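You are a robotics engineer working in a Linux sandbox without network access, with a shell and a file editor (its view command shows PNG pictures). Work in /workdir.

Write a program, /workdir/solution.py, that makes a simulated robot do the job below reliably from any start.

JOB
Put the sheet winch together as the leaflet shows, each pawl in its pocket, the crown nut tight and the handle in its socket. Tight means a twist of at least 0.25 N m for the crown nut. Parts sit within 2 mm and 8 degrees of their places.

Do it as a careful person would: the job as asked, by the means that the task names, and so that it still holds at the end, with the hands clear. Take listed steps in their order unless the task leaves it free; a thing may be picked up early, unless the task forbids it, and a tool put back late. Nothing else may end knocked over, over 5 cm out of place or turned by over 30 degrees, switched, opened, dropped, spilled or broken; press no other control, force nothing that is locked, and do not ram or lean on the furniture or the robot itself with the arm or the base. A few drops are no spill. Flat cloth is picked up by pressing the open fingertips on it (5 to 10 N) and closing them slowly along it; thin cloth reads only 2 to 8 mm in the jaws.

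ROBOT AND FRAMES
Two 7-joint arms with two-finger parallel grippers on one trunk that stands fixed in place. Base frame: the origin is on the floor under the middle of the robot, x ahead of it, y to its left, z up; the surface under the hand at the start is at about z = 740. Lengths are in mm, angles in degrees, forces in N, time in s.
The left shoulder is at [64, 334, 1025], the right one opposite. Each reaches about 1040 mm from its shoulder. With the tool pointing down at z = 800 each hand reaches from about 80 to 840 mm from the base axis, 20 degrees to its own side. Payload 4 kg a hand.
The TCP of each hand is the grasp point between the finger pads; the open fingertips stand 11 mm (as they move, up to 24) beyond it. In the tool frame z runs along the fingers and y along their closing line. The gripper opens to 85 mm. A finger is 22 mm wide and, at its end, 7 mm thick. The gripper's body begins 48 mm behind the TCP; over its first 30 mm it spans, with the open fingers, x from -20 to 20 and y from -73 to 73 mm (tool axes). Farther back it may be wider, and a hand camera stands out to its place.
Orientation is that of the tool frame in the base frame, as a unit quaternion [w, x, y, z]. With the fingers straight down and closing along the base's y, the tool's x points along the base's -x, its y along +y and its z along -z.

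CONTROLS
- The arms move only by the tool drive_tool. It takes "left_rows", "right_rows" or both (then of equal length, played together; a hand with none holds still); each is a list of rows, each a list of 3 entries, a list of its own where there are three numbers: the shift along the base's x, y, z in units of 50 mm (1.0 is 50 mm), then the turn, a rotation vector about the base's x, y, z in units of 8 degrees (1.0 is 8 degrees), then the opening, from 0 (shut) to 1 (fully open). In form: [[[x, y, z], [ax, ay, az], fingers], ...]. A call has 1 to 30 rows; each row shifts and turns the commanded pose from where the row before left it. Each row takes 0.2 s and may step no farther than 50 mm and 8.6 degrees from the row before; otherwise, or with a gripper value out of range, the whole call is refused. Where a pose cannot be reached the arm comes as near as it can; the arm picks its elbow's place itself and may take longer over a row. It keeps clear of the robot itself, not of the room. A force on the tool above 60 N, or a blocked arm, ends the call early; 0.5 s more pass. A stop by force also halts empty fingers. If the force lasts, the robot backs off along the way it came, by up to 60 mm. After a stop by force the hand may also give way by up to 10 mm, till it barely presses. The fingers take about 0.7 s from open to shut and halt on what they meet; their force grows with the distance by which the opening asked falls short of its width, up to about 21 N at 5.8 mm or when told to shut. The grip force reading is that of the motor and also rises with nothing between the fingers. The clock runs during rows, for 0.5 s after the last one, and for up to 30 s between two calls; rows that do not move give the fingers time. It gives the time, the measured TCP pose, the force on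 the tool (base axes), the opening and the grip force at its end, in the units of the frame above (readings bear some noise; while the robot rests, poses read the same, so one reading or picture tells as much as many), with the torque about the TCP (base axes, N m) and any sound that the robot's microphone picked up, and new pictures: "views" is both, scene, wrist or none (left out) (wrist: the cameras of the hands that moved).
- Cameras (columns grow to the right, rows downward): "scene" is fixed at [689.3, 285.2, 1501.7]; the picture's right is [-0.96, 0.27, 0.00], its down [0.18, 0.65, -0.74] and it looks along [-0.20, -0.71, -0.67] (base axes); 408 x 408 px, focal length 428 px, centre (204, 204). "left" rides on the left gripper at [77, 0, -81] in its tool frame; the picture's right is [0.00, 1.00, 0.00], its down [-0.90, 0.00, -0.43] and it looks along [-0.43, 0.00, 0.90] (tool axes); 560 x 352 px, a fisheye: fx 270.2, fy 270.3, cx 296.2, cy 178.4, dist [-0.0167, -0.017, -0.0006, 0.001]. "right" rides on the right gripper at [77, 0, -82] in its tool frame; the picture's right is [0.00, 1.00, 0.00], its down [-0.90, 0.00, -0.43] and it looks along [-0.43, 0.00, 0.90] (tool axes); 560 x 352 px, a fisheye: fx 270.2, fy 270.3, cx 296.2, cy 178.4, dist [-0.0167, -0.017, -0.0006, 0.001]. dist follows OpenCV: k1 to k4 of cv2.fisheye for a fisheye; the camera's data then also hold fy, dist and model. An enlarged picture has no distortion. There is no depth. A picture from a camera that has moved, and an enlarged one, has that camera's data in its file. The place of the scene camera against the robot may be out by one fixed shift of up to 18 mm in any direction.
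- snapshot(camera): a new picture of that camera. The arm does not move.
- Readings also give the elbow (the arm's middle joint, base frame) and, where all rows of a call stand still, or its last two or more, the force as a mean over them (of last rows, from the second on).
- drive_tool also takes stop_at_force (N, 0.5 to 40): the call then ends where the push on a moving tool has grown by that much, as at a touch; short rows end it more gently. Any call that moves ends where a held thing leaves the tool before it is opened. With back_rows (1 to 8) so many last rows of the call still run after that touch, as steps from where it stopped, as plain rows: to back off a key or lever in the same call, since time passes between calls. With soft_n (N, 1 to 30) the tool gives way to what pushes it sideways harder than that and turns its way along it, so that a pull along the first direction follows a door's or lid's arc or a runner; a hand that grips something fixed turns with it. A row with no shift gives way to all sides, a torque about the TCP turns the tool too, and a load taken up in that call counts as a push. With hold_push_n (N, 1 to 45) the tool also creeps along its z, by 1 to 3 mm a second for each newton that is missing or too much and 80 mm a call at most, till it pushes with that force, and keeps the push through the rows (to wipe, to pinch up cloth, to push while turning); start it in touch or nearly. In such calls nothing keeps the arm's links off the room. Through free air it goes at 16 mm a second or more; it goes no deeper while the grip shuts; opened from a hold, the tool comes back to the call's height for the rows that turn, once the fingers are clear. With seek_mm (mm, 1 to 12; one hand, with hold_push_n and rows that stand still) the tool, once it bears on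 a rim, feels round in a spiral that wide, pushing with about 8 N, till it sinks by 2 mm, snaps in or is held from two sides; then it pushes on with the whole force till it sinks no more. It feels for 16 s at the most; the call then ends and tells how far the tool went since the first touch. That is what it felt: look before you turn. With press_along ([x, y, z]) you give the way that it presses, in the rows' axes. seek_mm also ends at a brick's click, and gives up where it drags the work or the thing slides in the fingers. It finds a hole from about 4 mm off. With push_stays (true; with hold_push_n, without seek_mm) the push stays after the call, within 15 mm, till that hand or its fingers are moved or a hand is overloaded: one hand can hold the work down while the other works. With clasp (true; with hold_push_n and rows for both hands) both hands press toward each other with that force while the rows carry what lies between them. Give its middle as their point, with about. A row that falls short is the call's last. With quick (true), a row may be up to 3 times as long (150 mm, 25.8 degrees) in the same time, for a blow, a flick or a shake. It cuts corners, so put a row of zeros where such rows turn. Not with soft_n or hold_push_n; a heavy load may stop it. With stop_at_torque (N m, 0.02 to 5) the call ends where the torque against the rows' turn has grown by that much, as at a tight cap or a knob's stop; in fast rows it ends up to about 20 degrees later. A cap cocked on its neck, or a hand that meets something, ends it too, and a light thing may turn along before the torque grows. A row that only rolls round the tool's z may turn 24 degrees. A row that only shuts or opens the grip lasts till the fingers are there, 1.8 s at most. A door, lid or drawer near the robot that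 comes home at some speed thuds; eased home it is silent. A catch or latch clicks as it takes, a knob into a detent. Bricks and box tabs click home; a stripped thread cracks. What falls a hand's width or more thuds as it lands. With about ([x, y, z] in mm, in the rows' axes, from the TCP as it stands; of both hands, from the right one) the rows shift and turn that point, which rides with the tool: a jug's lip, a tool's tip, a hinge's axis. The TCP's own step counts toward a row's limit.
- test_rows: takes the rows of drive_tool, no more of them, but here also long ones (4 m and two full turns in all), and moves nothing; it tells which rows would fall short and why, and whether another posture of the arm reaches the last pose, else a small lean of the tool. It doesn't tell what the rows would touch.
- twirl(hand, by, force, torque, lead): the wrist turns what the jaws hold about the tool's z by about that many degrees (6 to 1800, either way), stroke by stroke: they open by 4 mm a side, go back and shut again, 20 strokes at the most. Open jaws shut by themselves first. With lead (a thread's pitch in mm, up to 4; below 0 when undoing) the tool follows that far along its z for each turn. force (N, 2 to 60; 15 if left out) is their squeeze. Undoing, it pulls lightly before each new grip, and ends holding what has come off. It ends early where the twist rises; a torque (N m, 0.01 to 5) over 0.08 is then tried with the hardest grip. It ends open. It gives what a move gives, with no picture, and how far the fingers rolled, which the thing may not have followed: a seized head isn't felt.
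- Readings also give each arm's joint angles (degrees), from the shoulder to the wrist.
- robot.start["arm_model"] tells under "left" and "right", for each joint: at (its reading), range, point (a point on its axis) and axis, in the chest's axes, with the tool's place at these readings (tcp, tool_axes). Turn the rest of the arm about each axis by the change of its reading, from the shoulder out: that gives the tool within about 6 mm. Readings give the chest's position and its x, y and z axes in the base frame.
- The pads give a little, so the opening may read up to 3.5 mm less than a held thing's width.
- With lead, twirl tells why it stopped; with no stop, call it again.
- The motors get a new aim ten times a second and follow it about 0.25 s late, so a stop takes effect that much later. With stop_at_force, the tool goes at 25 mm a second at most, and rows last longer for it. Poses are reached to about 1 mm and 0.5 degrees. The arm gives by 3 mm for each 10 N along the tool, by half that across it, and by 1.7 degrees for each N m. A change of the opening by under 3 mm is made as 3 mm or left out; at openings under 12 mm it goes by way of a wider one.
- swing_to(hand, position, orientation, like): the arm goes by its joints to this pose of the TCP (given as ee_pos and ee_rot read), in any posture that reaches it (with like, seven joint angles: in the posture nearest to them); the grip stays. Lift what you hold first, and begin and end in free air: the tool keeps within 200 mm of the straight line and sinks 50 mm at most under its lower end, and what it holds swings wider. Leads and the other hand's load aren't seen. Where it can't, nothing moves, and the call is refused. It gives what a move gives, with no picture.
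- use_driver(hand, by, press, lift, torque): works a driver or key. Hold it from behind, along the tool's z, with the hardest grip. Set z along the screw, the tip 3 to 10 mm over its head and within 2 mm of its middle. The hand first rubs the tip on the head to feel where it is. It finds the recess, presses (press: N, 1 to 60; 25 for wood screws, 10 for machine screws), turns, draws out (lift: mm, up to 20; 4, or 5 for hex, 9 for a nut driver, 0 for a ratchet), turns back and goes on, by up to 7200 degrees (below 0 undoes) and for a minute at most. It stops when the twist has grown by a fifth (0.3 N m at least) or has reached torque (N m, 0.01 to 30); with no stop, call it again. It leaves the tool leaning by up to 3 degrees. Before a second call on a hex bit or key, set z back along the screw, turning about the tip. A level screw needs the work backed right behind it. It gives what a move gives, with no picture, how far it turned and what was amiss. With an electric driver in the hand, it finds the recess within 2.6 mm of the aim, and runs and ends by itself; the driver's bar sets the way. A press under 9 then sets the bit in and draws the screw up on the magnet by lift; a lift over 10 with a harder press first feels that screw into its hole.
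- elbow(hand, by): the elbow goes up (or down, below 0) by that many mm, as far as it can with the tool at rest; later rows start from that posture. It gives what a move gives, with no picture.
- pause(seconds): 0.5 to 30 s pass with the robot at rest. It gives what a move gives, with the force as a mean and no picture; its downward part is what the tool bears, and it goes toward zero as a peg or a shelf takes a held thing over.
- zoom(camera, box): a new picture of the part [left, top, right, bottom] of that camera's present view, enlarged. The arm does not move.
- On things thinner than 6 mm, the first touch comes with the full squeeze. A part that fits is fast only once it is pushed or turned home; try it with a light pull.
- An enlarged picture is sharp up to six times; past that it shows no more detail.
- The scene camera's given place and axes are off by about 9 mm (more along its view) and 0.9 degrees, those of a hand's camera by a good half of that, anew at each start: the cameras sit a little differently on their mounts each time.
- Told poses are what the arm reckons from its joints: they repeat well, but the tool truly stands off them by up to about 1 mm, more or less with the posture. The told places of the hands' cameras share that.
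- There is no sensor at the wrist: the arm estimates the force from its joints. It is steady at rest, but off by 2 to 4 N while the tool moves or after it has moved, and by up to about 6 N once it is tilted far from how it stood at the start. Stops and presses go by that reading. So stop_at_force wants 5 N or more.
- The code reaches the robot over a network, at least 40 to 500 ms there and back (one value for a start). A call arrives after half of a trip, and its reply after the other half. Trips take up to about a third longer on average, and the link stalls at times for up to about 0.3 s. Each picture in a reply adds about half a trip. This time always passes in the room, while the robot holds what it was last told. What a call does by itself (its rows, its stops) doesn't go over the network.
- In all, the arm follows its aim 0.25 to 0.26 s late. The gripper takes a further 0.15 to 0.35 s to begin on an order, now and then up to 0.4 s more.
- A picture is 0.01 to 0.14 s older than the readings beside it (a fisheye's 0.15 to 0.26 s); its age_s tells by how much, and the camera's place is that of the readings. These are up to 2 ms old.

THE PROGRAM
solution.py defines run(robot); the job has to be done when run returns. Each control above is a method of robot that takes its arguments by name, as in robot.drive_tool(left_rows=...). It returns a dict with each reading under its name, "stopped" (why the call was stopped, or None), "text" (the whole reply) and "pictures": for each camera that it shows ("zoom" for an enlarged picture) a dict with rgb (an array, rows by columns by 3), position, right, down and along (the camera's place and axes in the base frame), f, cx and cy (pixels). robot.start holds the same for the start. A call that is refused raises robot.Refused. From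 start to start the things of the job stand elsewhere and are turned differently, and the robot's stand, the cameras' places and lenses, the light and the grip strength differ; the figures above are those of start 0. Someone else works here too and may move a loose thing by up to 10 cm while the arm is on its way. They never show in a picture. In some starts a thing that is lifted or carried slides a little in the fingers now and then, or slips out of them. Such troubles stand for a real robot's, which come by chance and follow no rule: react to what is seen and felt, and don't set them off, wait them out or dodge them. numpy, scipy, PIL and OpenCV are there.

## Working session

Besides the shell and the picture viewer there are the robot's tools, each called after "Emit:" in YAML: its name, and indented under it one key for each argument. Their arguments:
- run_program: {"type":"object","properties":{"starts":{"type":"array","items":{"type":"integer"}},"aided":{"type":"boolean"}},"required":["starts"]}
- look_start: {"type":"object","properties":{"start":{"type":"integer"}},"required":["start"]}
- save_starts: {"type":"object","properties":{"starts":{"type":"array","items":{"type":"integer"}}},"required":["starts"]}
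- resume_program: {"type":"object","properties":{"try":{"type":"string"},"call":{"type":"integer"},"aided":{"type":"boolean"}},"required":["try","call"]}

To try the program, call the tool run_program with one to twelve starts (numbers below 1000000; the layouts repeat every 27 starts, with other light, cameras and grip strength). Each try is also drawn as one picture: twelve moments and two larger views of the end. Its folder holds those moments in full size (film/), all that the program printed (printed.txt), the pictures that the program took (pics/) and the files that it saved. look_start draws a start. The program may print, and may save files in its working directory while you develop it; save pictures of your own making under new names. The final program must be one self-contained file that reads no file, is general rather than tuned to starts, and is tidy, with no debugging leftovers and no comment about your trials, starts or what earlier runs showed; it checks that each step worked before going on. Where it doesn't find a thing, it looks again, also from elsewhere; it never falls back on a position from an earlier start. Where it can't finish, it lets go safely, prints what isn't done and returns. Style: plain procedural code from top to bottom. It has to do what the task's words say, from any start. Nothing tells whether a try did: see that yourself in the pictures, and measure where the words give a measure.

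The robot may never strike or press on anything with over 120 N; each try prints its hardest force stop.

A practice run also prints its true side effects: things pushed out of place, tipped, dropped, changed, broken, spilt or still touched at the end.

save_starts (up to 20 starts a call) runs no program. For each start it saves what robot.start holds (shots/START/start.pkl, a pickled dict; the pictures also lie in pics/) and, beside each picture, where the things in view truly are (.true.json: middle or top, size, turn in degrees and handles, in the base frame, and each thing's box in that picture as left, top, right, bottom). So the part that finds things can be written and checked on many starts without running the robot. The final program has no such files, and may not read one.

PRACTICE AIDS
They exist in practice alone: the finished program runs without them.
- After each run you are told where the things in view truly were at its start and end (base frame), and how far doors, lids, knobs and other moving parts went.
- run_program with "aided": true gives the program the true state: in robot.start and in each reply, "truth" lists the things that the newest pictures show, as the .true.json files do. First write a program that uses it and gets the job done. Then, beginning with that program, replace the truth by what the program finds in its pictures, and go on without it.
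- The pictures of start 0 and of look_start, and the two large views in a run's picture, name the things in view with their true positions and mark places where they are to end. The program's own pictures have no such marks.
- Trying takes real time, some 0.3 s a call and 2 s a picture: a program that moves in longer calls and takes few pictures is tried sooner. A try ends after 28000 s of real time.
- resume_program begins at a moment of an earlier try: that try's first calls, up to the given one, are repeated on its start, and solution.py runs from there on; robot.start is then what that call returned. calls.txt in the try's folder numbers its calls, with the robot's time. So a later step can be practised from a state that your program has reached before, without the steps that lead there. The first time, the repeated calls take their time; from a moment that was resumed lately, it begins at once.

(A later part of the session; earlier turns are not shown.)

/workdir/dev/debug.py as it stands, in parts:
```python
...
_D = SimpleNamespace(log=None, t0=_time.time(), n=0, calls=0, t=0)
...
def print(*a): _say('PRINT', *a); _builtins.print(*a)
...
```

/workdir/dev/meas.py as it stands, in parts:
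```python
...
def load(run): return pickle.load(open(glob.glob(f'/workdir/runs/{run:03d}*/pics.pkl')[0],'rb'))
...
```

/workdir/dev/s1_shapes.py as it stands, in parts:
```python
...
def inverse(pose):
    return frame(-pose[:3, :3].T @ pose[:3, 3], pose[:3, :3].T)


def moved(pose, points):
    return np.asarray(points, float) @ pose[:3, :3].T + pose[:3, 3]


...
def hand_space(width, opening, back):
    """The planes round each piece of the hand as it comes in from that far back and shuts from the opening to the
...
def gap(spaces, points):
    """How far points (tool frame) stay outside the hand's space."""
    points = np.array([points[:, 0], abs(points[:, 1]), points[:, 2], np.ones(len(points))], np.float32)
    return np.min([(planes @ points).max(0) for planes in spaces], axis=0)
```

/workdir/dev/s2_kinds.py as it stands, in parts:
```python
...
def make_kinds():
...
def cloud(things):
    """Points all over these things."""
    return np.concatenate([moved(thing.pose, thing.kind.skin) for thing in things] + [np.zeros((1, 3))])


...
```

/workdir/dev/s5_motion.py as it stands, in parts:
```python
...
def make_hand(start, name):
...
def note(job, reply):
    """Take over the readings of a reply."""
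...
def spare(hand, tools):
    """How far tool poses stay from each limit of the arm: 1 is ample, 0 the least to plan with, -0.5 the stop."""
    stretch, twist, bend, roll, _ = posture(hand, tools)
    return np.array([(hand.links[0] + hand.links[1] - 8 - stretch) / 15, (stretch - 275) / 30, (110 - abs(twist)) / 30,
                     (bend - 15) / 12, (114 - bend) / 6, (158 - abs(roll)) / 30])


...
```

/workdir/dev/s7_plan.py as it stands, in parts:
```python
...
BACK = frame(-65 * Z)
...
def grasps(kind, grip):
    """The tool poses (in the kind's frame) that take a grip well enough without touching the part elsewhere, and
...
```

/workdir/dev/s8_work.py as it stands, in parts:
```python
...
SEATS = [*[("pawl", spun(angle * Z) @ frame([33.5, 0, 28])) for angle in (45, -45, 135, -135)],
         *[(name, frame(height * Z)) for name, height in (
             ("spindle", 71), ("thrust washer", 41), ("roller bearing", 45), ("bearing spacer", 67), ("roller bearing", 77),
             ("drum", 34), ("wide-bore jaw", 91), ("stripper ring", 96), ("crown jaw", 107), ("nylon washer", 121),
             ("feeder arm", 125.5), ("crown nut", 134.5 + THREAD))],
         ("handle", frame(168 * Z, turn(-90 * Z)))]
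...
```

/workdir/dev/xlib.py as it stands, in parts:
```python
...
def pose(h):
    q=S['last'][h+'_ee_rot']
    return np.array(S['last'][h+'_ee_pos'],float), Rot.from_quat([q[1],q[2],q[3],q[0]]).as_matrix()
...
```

```bash
cd /workdir && export OMP_NUM_THREADS=1 && cat > tmp/t7.py <<'E'
exec(open('/workdir/dev/meas.py').read()); import os; os.chdir('/workdir/tmp'); exec(open('/workdir/dev/debug.py').read()); _D.log=sys.stdout
K=make_kinds()
def world(n):
    st=pickle.load(open(f'/workdir/shots/{n%27}/start.pkl','rb'))
    things=[SimpleNamespace(kind=K[k],pose=p,last=None,fixed=i<3) for i,(k,p) in enumerate(pickle.load(open(f'/workdir/tmp/world_{n}.pkl','rb')))]
    job=SimpleNamespace(hands=[make_hand(st,h) for h in('left','right')],things=things,base=things[0],table=740.,chance=np.random.default_rng(0)); note(job,st)
    for h in job.hands: h.calibrated=True
    return job
if __name__=='__main__':
    job=world(int(sys.argv[1])); k=K['pawl']
    for g in k.grips[:2]:
      holds,c=grasps(k,g)
      seat=job.base.pose@SEATS[int(sys.argv[2])][1]; pts=cloud([job.base]); sp=hand_space(g.width,g.width+10,65)
      for h,cc in zip(holds,c):
        t=seat@h
        rooms=np.array([gap([p],moved(inverse(t),pts)).min() for p in sp])
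        if rooms[:12].min()>-1.5:
            print(g.width,'z',h[:3,2].round(2),'x',h[:3,0].round(1),'at',h[:3,3],'c%.1f'%cc,'rooms',rooms.round(0).clip(-20,20).astype(int),*['%s %.1f/%d'%(H.name[0],np.min([spare(H,q) for q in (t,t@BACK)]),np.min([spare(H,q) for q in (t,t@BACK)],0).argmin()) for H in job.hands])
E
python tmp/t7.py 32 0 2>&1 | cut -c1-200 | head -70; python - <<'E'
import pickle,json,glob
for s in range(27):
    st=pickle.load(open(f'/workdir/shots/{s}/start.pkl','rb'))
    print(s, st['chest position'], end=' ')
E
```

```text
/workdir/dev/s7_plan.py:29: RuntimeWarning: divide by zero encountered in divide
  cost = grip.cost + 14 / touch + abs(aside) / 25 + x @ grip.point / 100
   2 c0 t0 PRINT 23.0 z [ 0.  0. -1.] x [-1.  0.  0.] at [ 0.   0.5 33.7] c3.4 rooms [ 3  8  4 -1  2  6 20  6  7 20 20 20 -4] l 0.8/0 r -0.2/5
23.0 z [ 0.  0. -1.] x [-1.  0.  0.] at [ 0.   0.5 33.7] c3.4 rooms [ 3  8  4 -1  2  6 20  6  7 20 20 20 -4] l 0.8/0 r -0.2/5
   2 c0 t0 PRINT 23.0 z [ 0.  0. -1.] x [-1.  0.  0.] at [ 4.   0.5 33.7] c3.5 rooms [ 4 10  8  2  6  6 20  2  7 20 20 20 -4] l 0.7/0 r -0.2/5
23.0 z [ 0.  0. -1.] x [-1.  0.  0.] at [ 4.   0.5 33.7] c3.5 rooms [ 4 10  8  2  6  6 20  2  7 20 20 20 -4] l 0.7/0 r -0.2/5
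   2 c0 t0 PRINT 23.0 z [ 0.  0. -1.] x [-1.  0.  0.] at [ 7.   0.5 33.7] c3.6 rooms [ 4 10 10  4 10  6 20 -1  7 20 20 20 -4] l 0.7/0 r -0.2/5
23.0 z [ 0.  0. -1.] x [-1.  0.  0.] at [ 7.   0.5 33.7] c3.6 rooms [ 4 10 10  4 10  6 20 -1  7 20 20 20 -4] l 0.7/0 r -0.2/5
   2 c0 t0 PRINT 23.0 z [ 0.  0. -1.] x [-1.  0.  0.] at [ 0.   0.5 31.7] c2.3 rooms [ 2  8  4 -1  2  4 20  6  5 20 20 20 -4] l 0.8/0 r -0.2/5
23.0 z [ 0.  0. -1.] x [-1.  0.  0.] at [ 0.   0.5 31.7] c2.3 rooms [ 2  8  4 -1  2  4 20  6  5 20 20 20 -4] l 0.8/0 r -0.2/5
   2 c0 t0 PRINT 23.0 z [ 0.  0. -1.] x [-1.  0.  0.] at [ 4.   0.5 31.7] c2.5 rooms [ 2  8  8  2  6  4 20  2  5 20 20 20 -4] l 0.7/0 r -0.2/5
23.0 z [ 0.  0. -1.] x [-1.  0.  0.] at [ 4.   0.5 31.7] c2.5 rooms [ 2  8  8  2  6  4 20  2  5 20 20 20 -4] l 0.7/0 r -0.2/5
   2 c0 t0 PRINT 23.0 z [ 0.  0. -1.] x [-1.  0.  0.] at [ 7.   0.5 31.7] c2.6 rooms [ 2  8 10  4 10  4 20 -1  5 20 20 20 -4] l 0.7/0 r -0.2/5
23.0 z [ 0.  0. -1.] x [-1.  0.  0.] at [ 7.   0.5 31.7] c2.6 rooms [ 2  8 10  4 10  4 20 -1  5 20 20 20 -4] l 0.7/0 r -0.2/5
   2 c0 t0 PRINT 23.0 z [ 0.  0. -1.] x [-1.  0.  0.] at [ 0.   0.5 30.2] c1.9 rooms [ 1  7  4 -1  2  2 20  6  3 20 20 20 -4] l 0.8/0 r -0.2/5
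23.0 z [ 0.  0. -1.] x [-1.  0.  0.] at [ 0.   0.5 30.2] c1.9 rooms [ 1  7  4 -1  2  2 20  6  3 20 20 20 -4] l 0.8/0 r -0.2/5
   2 c0 t0 PRINT 23.0 z [ 0.  0. -1.] x [-1.  0.  0.] at [ 4.   0.5 30.2] c2.0 rooms [ 1  7  8  2  6  2 20  2  3 20 20 20 -4] l 0.8/0 r -0.2/5
23.0 z [ 0.  0. -1.] x [-1.  0.  0.] at [ 4.   0.5 30.2] c2.0 rooms [ 1  7  8  2  6  2 20  2  3 20 20 20 -4] l 0.8/0 r -0.2/5
   2 c0 t0 PRINT 23.0 z [ 0.  0. -1.] x [-1.  0.  0.] at [ 7.   0.5 30.2] c2.1 rooms [ 1  7 10  4 10  2 20 -1  3 20 20 20 -4] l 0.7/0 r -0.2/5
23.0 z [ 0.  0. -1.] x [-1.  0.  0.] at [ 7.   0.5 30.2] c2.1 rooms [ 1  7 10  4 10  2 20 -1  3 20 20 20 -4] l 0.7/0 r -0.2/5
   2 c0 t0 PRINT 23.0 z [ 0.  0. -1.] x [-1.  0.  0.] at [ 0.   0.5 28.7] c1.6 rooms [-1  5  4 -1  2  1 20  6  2 20 20 20 -4] l 0.9/0 r -0.2/5
23.0 z [ 0.  0. -1.] x [-1.  0.  0.] at [ 0.   0.5 28.7] c1.6 rooms [-1  5  4 -1  2  1 20  6  2 20 20 20 -4] l 0.9/0 r -0.2/5
   2 c0 t0 PRINT 23.0 z [ 0.  0. -1.] x [-1.  0.  0.] at [ 4.   0.5 28.7] c1.7 rooms [-1  5  8  2  6  1 20  2  2 20 20 20 -4] l 0.8/0 r -0.2/5
23.0 z [ 0.  0. -1.] x [-1.  0.  0.] at [ 4.   0.5 28.7] c1.7 rooms [-1  5  8  2  6  1 20  2  2 20 20 20 -4] l 0.8/0 r -0.2/5
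   2 c0 t0 PRINT 23.0 z [ 0.  0. -1.] x [-1.  0.  0.] at [ 7.   0.5 28.7] c1.8 rooms [-1  5 11  4 10  1 20 -1  2 20 20 20 -4] l 0.7/0 r -0.2/5
23.0 z [ 0.  0. -1.] x [-1.  0.  0.] at [ 7.   0.5 28.7] c1.8 rooms [-1  5 11  4 10  1 20 -1  2 20 20 20 -4] l 0.7/0 r -0.2/5
   2 c0 t0 PRINT 23.0 z [-0.3  0.  -1. ] x [-1.   0.   0.3] at [ 6.8  0.5 32.8] c3.5 rooms [ 1  7 12 11 19 15 20  1 16 20 20 20 -4] l -1.4/0 r -5.2/0
23.0 z [-0.3  0.  -1. ] x [-1.   0.   0.3] at [ 6.8  0.5 32.8] c3.5 rooms [ 1  7 12 11 19 15 20  1 16 20 20 20 -4] l -1.4/0 r -5.2/0
   2 c0 t0 PRINT 23.0 z [-0.3  0.  -1. ] x [-1.   0.   0.3] at [10.6  0.5 31.8] c3.6 rooms [ 1  7 15 14 20 15 20  0 16 20 20 20 -4] l -1.5/0 r -5.4/0
23.0 z [-0.3  0.  -1. ] x [-1.   0.   0.3] at [10.6  0.5 31.8] c3.6 rooms [ 1  7 15 14 20 15 20  0 16 20 20 20 -4] l -1.5/0 r -5.4/0
   2 c0 t0 PRINT 23.0 z [-0.3  0.  -1. ] x [-1.   0.   0.3] at [ 2.9  0.5 33.8] c3.6 rooms [ 1  8  9  8 15 15 20  2 16 20 20 20 -4] l -1.3/0 r -5.0/0
23.0 z [-0.3  0.  -1. ] x [-1.   0.   0.3] at [ 2.9  0.5 33.8] c3.6 rooms [ 1  8  9  8 15 15 20  2 16 20 20 20 -4] l -1.3/0 r -5.0/0
   2 c0 t0 PRINT 23.0 z [-0.3  0.  -1. ] x [-1.   0.   0.3] at [13.5  0.5 31. ] c4.4 rooms [ 1  7 18 16 20 15 20  0 16 20 20 20 -4] l -1.5/0 r -5.6/0
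23.0 z [-0.3  0.  -1. ] x [-1.   0.   0.3] at [13.5  0.5 31. ] c4.4 rooms [ 1  7 18 16 20 15 20  0 16 20 20 20 -4] l -1.5/0 r -5.6/0
   2 c0 t0 PRINT 23.0 z [-0.3  0.  -1. ] x [-1.   0.   0.3] at [ 0.   0.5 34.6] c3.8 rooms [ 1  8  7  5 13 15 20  2 16 20 20 20 -4] l -1.2/0 r -4.8/0
23.0 z [-0.3  0.  -1. ] x [-1.   0.   0.3] at [ 0.   0.5 34.6] c3.8 rooms [ 1  8  7  5 13 15 20  2 16 20 20 20 -4] l -1.2/0 r -4.8/0
   2 c0 t0 PRINT 23.0 z [-0.3  0.  -1. ] x [-1.   0.   0.3] at [ 6.3  0.5 30.9] c2.3 rooms [ 0  5 12 10 18 13 20 -1 14 20 20 20 -4] l -1.3/0 r -5.2/0
23.0 z [-0.3  0.  -1. ] x [-1.   0.   0.3] at [ 6.3  0.5 30.9] c2.3 rooms [ 0  5 12 10 18 13 20 -1 14 20 20 20 -4] l -1.3/0 r -5.2/0
   2 c0 t0 PRINT 23.0 z [-0.3  0.  -1. ] x [-1.   0.   0.3] at [ 2.4  0.5 31.9] c2.5 rooms [ 1  6  9  7 15 13 20  0 14 20 20 20 -4] l -1.3/0 r -4.9/0
23.0 z [-0.3  0.  -1. ] x [-1.   0.   0.3] at [ 2.4  0.5 31.9] c2.5 rooms [ 1  6  9  7 15 13 20  0 14 20 20 20 -4] l -1.3/0 r -4.9/0
   2 c0 t0 PRINT 23.0 z [-0.3  0.  -1. ] x [-1.   0.   0.3] at [-0.5  0.5 32.7] c2.6 rooms [ 0  6  7  5 12 13 20  1 14 20 20 20 -4] l -1.2/0 r -4.7/0
23.0 z [-0.3  0.  -1. ] x [-1.   0.   0.3] at [-0.5  0.5 32.7] c2.6 rooms [ 0  6  7  5 12 13 20  1 14 20 20 20 -4] l -1.2/0 r -4.7/0
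   2 c0 t0 PRINT 23.0 z [-0.3  0.  -1. ] x [-1.   0.   0.3] at [ 2.   0.5 30.5] c2.0 rooms [-1  5  9  7 15 12 20 -1 13 20 20 20 -4] l -1.2/0 r -4.9/0
23.0 z [-0.3  0.  -1. ] x [-1.   0.   0.3] at [ 2.   0.5 30.5] c2.0 rooms [-1  5  9  7 15 12 20 -1 13 20 20 20 -4] l -1.2/0 r -4.9/0
   2 c0 t0 PRINT 23.0 z [-0.3  0.  -1. ] x [-1.   0.   0.3] at [-0.9  0.5 31.2] c2.2 rooms [ 0  5  7  5 12 12 20  0 13 20 20 20 -4] l -1.2/0 r -4.7/0
23.0 z [-0.3  0.  -1. ] x [-1.   0.   0.3] at [-0.9  0.5 31.2] c2.2 rooms [ 0  5  7  5 12 12 20  0 13 20 20 20 -4] l -1.2/0 r -4.7/0
   2 c0 t0 PRINT 23.0 z [-0.5  0.  -0.9] x [-0.9  0.   0.5] at [13.1  0.5 30.2] c3.9 rooms [-1  4 19 20 20 20 20 16 20 20 20 20  7] l -3.9/0 r -11.0/0
23.0 z [-0.5  0.  -0.9] x [-0.9  0.   0.5] at [13.1  0.5 30.2] c3.9 rooms [-1  4 19 20 20 20 20 16 20 20 20 20  7] l -3.9/0 r -11.0/0
   2 c0 t0 PRINT 23.0 z [-0.5  0.  -0.9] x [-0.9  0.   0.5] at [ 9.6  0.5 32.2] c4.0 rooms [ 1  6 17 19 20 20 20 16 20 20 20 20  4] l -3.8/0 r -10.8/0
23.0 z [-0.5  0.  -0.9] x [-0.9  0.   0.5] at [ 9.6  0.5 32.2] c4.0 rooms [ 1  6 17 19 20 20 20 16 20 20 20 20  4] l -3.8/0 r -10.8/0
   2 c0 t0 PRINT 23.0 z [-0.5  0.  -0.9] x [-0.9  0.   0.5] at [ 7.   0.5 33.7] c4.2 rooms [ 2  7 15 17 20 20 20 16 20 20 20 20  1] l -3.7/0 r -10.7/0
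23.0 z [-0.5  0.  -0.9] x [-0.9  0.   0.5] at [ 7.   0.5 33.7] c4.2 rooms [ 2  7 15 17 20 20 20 16 20 20 20 20  1] l -3.7/0 r -10.7/0
   2 c0 t0 PRINT 23.0 z [-0.5  0.  -0.9] x [-0.9  0.   0.5] at [ 8.6  0.5 30.5] c2.6 rooms [-1  4 16 18 20 20 20 14 20 20 20 20  2] l -3.8/0 r -10.7/0
23.0 z [-0.5  0.  -0.9] x [-0.9  0.   0.5] at [ 8.6  0.5 30.5] c2.6 rooms [-1  4 16 18 20 20 20 14 20 20 20 20  2] l -3.8/0 r -10.7/0
   2 c0 t0 PRINT 23.0 z [-0.5  0.  -0.9] x [-0.9  0.   0.5] at [ 6.   0.5 32. ] c2.7 rooms [ 0  5 14 16 20 20 20 14 20 20 20 20  0] l -3.7/0 r -10.6/0
23.0 z [-0.5  0.  -0.9] x [-0.9  0.   0.5] at [ 6.   0.5 32. ] c2.7 rooms [ 0  5 14 16 20 20 20 14 20 20 20 20  0] l -3.7/0 r -10.6/0
   2 c0 t0 PRINT 23.0 z [-0.5  0.  -0.9] x [-0.9  0.   0.5] at [ 5.3  0.5 30.7] c2.2 rooms [-1  5 14 16 20 20 20 13 20 20 20 20 -1] l -3.6/0 r -10.5/0
23.0 z [-0.5  0.  -0.9] x [-0.9  0.   0.5] at [ 5.3  0.5 30.7] c2.2 rooms [-1  5 14 16 20 20 20 13 20 20 20 20 -1] l -3.6/0 r -10.5/0
   2 c0 t0 PRINT 23.0 z [-0.7  0.  -0.7] x [-0.7  0.   0.7] at [12.2  0.5 29.6] c2.9 rooms [ 0  5 20 20 20 20 20 20 20 20 20 20 15] l -6.3/0 r -15.7/0
23.0 z [-0.7  0.  -0.7] x [-0.7  0.   0.7] at [12.2  0.5 29.6] c2.9 rooms [ 0  5 20 20 20 20 20 20 20 20 20 20 15] l -6.3/0 r -15.7/0
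   2 c0 t0 PRINT 23.0 z [-0.7  0.  -0.7] x [-0.7  0.   0.7] at [11.1  0.5 28.5] c2.2 rooms [-1  4 20 20 20 20 20 20 20 20 20 20 14] l -6.3/0 r -15.6/0
23.0 z [-0.7  0.  -0.7] x [-0.7  0.   0.7] at [11.1  0.5 28.5] c2.2 rooms [-1  4 20 20 20 20 20 20 20 20 20 20 14] l -6.3/0 r -15.6/0
   2 c0 t0 PRINT 23.0 z [-0.9  0.  -0.5] x [-0.5  0.   0.9] at [17.5  0.5 25.7] c3.4 rooms [-1  4 18 20 20 20 20 20 20 20 20 20 18] l -8.9/0 r -19.9/0
23.0 z [-0.9  0.  -0.5] x [-0.5  0.   0.9] at [17.5  0.5 25.7] c3.4 rooms [-1  4 18 20 20 20 20 20 20 20 20 20 18] l -8.9/0 r -19.9/0
   2 c0 t0 PRINT 23.0 z [-0.9  0.  -0.5] x [-0.5  0.   0.9] at [16.2  0.5 24.9] c2.2 rooms [-1  3 17 20 20 20 20 20 20 20 20 20 18] l -8.9/0 r -19.9/0
23.0 z [-0.9  0.  -0.5] x [-0.5  0.   0.9] at [16.2  0.5 24.9] c2.2 rooms [-1  3 17 20 20 20 20 20 20 20 20 20 18] l -8.9/0 r -19.9/0
   2 c0 t0 PRINT 23.0 z [-1.   0.  -0.3] x [-0.3  0.   1. ] at [20.1  0.5 20.1] c2.3 rooms [-1  3 13 13 20 20 20 20 20 20 20 20 18] l -11.3/0 r -23.1/0
23.0 z [-1.   0.  -0.3] x [-0.3  0.   1. ] at [20.1  0.5 20.1] c2.3 rooms [-1  3 13 13 20 20 20 20 20 20 20 20 18] l -11.3/0 r -23.1/0
   3 c0 t0 PRINT 23.0 z [-0.1  0.  -1. ] x [-1.   0.   0.1] at [-3.5  0.5 34.4] c3.7 rooms [-1  6  4  0  5  9 20  0 10 20 20 20 -4] l -0.1/0 r -1.7/0
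23.0 z [-0.1  0.  -1. ] x [-1.   0.   0.1] at [-3.5  0.5 34.4] c3.7 rooms [-1  6  4  0  5  9 20  0 10 20 20 20 -4] l -0.1/0 r -1.7/0
0 [-0.0, -0.1, 1024.8] 1 [0.1, -0.1, 1024.8] 2 [0.0, 0.0, 1024.7] 3 [-0.0, -0.3, 1024.7] 4 [-0.2, 0.0, 1024.7] 5 [0.0, -0.1, 1024.7] 6 [0.2, -0.0, 1024.8] 7 [0.1, 0.1, 1024.7] 8 [-0.0, 0.0, 1025.0] 9 [-0.0, 0.1, 1024.8] 10 [0.0, -0.2, 1024.6] 11 [0.1, -0.0, 1024.9] 12 [-0.1, -0.1, 1024.6] 13 [0.1, 0.0, 1024.8] 14 [-0.3, -0.1, 1024.8] 15 [0.2, -0.0, 1025.0] 16 [0.0, 0.1, 1024.8] 17 [0.0, -0.2, 1024.8] 18 [-0.1, -0.1, 1024.6] 19 [0.1, 0.1, 1025.0] 20 [0.0, 0.2, 1024.9] 21 [0.1, 0.0, 1024.7] 22 [0.0, -0.1, 1024.8] 23 [0.2, -0.1, 1024.8] 24 [-0.1, -0.1, 1024.9] 25 [0.1, 0.0, 1024.8] 26 [0.1, -0.1, 1024.8] 
```

```bash
cd /workdir && export OMP_NUM_THREADS=1 && python tmp/t7.py 32 0 2>&1 | grep -v PRINT | grep -E "l (-0|[0-9])" | grep -v -E "x \[-1" | cut -c1-170 | head -30; python - <<'E'
import sys; sys.argv=['x']; __name__='x'
exec(open('/workdir/tmp/t7.py').read())
j=world(32); _builtins.print([(h.shoulder,h.links) for h in j.hands])
E
```

```text
[(array([  60. ,  329.9, 1024.7]), (np.float64(420.86289929144385), np.float64(314.36459724339187), np.float64(309.5004038769578))), (array([  60. , -330.1, 1024.7]), (np.float64(420.79230030978465), np.float64(314.41439216422646), np.float64(309.5000161550884)))]
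```

```bash
cd /workdir && export OMP_NUM_THREADS=1 && sed -i 's/rooms\[:12\].min()>-1.5/rooms[:12].min()>float(sys.argv[3])/' tmp/t7.py && python tmp/t7.py 32 0 -12 2>&1 | grep -v PRINT | grep -E "l (-0|[0-9])" | grep -v -E "x \[-1" | grep -E "^23" | cut -c1-170 | head -30
```

```text
23.0 z [ 0.7  0.  -0.7] x [-0.7  0.  -0.7] at [-17.1   0.5  24.6] c2.5 rooms [-4  1 -6 -7 -6  4 -7 13 20 20 20 20 -4] l 2.1/2 r -0.6/2
23.0 z [ 0.7  0.  -0.7] x [-0.7  0.  -0.7] at [-14.3   0.5  27.4] c2.7 rooms [-4  3 -6 -7 -8  4 -7 13 20 20 20 20 -4] l 2.1/2 r -0.5/2
23.0 z [ 0.7  0.  -0.7] x [-0.7  0.  -0.7] at [-19.9   0.5  21.8] c3.0 rooms [-5 -1 -5 -7 -4  5 -7 13 20 20 20 20 -4] l 2.1/2 r -0.6/2
23.0 z [ 0.7  0.  -0.7] x [-0.7  0.  -0.7] at [-12.2   0.5  29.6] c2.8 rooms [ -3   4  -6  -8 -10   4  -7  13  20  20  20  20  -4] l 2.1/2 r -0.5/2
23.0 z [ 0.7  0.  -0.7] x [-0.7  0.  -0.7] at [-16.1   0.5  23.6] c1.8 rooms [-4  0 -6 -7 -6  2 -9 11 20 20 20 20 -4] l 2.1/2 r -0.6/2
23.0 z [ 0.7  0.  -0.7] x [-0.7  0.  -0.7] at [-13.2   0.5  26.4] c2.0 rooms [-3  2 -6 -7 -9  2 -9 11 20 20 20 20 -4] l 2.1/2 r -0.5/2
23.0 z [ 0.7  0.  -0.7] x [-0.7  0.  -0.7] at [-18.9   0.5  20.7] c2.1 rooms [-6 -2 -5 -7 -5  4 -9 11 20 20 20 20 -4] l 2.1/2 r -0.6/2
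23.0 z [ 0.7  0.  -0.7] x [-0.7  0.  -0.7] at [-11.1   0.5  28.5] c2.1 rooms [ -3   4  -6  -8 -10   2  -9  12  20  20  20  20  -4] l 2.1/2 r -0.5/2
23.0 z [ 0.7  0.  -0.7] x [-0.7  0.  -0.7] at [-21.    0.5  18.6] c4.4 rooms [-6 -3 -5 -6 -3  5 -8 11 20 20 20 20 -4] l 2.1/2 r -0.6/2
23.0 z [ 0.7  0.  -0.7] x [-0.7  0.  -0.7] at [-15.    0.5  22.5] c1.4 rooms [ -5   0  -6  -7  -7   1 -10  10  20  20  20  20  -4] l 2.1/2 r -0.6/2
23.0 z [ 0.7  0.  -0.7] x [-0.7  0.  -0.7] at [-12.2   0.5  25.3] c1.6 rooms [ -3   2  -6  -8 -10   1 -10  10  20  20  20  20  -4] l 2.1/2 r -0.6/2
23.0 z [ 0.7  0.  -0.7] x [-0.7  0.  -0.7] at [-17.8   0.5  19.7] c1.7 rooms [ -6  -2  -6  -7  -6   3 -10  10  20  20  20  20  -4] l 2.1/2 r -0.6/2
23.0 z [ 0.7  0.  -0.7] x [-0.7  0.  -0.7] at [-10.    0.5  27.4] c1.7 rooms [ -3   3  -6  -8 -11   1 -10  10  20  20  20  20  -4] l 2.1/2 r -0.5/2
23.0 z [ 0.7  0.  -0.7] x [-0.7  0.  -0.7] at [-19.9   0.5  17.5] c2.8 rooms [-6 -4 -5 -7 -4  5 -9 10 20 20 20 20 -4] l 2.1/2 r -0.7/2
23.0 z [ 0.7  0.  -0.7] x [-0.7  0.  -0.7] at [-13.9   0.5  21.4] c1.2 rooms [ -5  -1  -6  -7  -8   1 -12   8  20  20  20  20  -4] l 2.1/2 r -0.6/2
23.0 z [ 0.7  0.  -0.7] x [-0.7  0.  -0.7] at [-11.1   0.5  24.3] c1.3 rooms [ -4   1  -6  -8 -10  -1 -12   9  20  20  20  20  -4] l 2.1/2 r -0.6/2
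23.0 z [ 0.7  0.  -0.7] x [-0.7  0.  -0.7] at [-16.8   0.5  18.6] c1.4 rooms [ -6  -3  -6  -7  -6   3 -11   8  20  20  20  20  -4] l 2.1/2 r -0.6/2
23.0 z [ 0.7  0.  -0.7] x [-0.7  0.  -0.7] at [-9.   0.5 26.4] c1.5 rooms [ -3   2  -6  -8 -12  -1 -12   9  20  20  20  20  -4] l 2.1/2 r -0.5/2
23.0 z [ 0.7  0.  -0.7] x [-0.7  0.  -0.7] at [-18.9   0.5  16.5] c2.1 rooms [ -6  -5  -5  -7  -5   4 -10   8  20  20  20  20  -4] l 2.1/2 r -0.7/2
23.0 z [ 0.7  0.  -0.7] x [-0.7  0.  -0.7] at [-17.1   0.5  14.7] c1.6 rooms [ -6  -5  -6  -7  -6   3 -11   6  20  20  20  20  -4] l 2.1/2 r -0.7/2
23.0 z [-0.3  0.  -1. ] x [ 1.   0.  -0.3] at [-4.1  0.5 19.2] c1.2 rooms [ -6  -4   5   3   9  -1 -12  20  20  20  20  20   5] l -0.9/0 r -4.4/0
23.0 z [ 0.  0. -1.] x [ 1. -0.  0.] at [ 0.   0.5 33.7] c3.4 rooms [ 3  8  4 -1  2  6 -5 20 20 20 20 20 20] l 0.8/0 r 1.1/0
23.0 z [ 0.  0. -1.] x [ 1. -0.  0.] at [-4.   0.5 33.7] c3.5 rooms [ 0  6  2 -3 -2  6 -5 20 20 20 20 20 16] l 0.9/0 r 1.4/0
23.0 z [ 0.  0. -1.] x [ 1. -0.  0.] at [ 4.   0.5 33.7] c3.5 rooms [ 4 10  8  2  6  6 -5 20 20 20 20 20 20] l 0.7/0 r 0.9/0
23.0 z [ 0.  0. -1.] x [ 1. -0.  0.] at [-7.   0.5 33.7] c3.6 rooms [-1  4  0 -4 -4  6 -5 20 20 20 20 20 16] l 0.9/0 r 1.6/0
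23.0 z [ 0.  0. -1.] x [ 1. -0.  0.] at [ 7.   0.5 33.7] c3.6 rooms [ 4 10 10  4 10  6 -5 20 20 20 20 20 20] l 0.7/0 r 0.7/0
23.0 z [ 0.  0. -1.] x [ 1. -0.  0.] at [ 0.   0.5 31.7] c2.3 rooms [ 2  8  4 -1  2  4 -7 20 20 20 20 20 20] l 0.8/0 r 1.2/0
23.0 z [ 0.  0. -1.] x [ 1. -0.  0.] at [-4.   0.5 31.7] c2.5 rooms [ 0  6  2 -3 -2  4 -7 20 20 20 20 20 16] l 0.9/0 r 1.4/0
23.0 z [ 0.  0. -1.] x [ 1. -0.  0.] at [ 4.   0.5 31.7] c2.5 rooms [ 2  8  8  2  6  4 -7 20 20 20 20 20 20] l 0.7/0 r 0.9/0
23.0 z [ 0.  0. -1.] x [ 1. -0.  0.] at [-7.   0.5 31.7] c2.6 rooms [-1  4  0 -5 -4  4 -7 20 20 20 20 20 14] l 0.9/0 r 1.6/0
```

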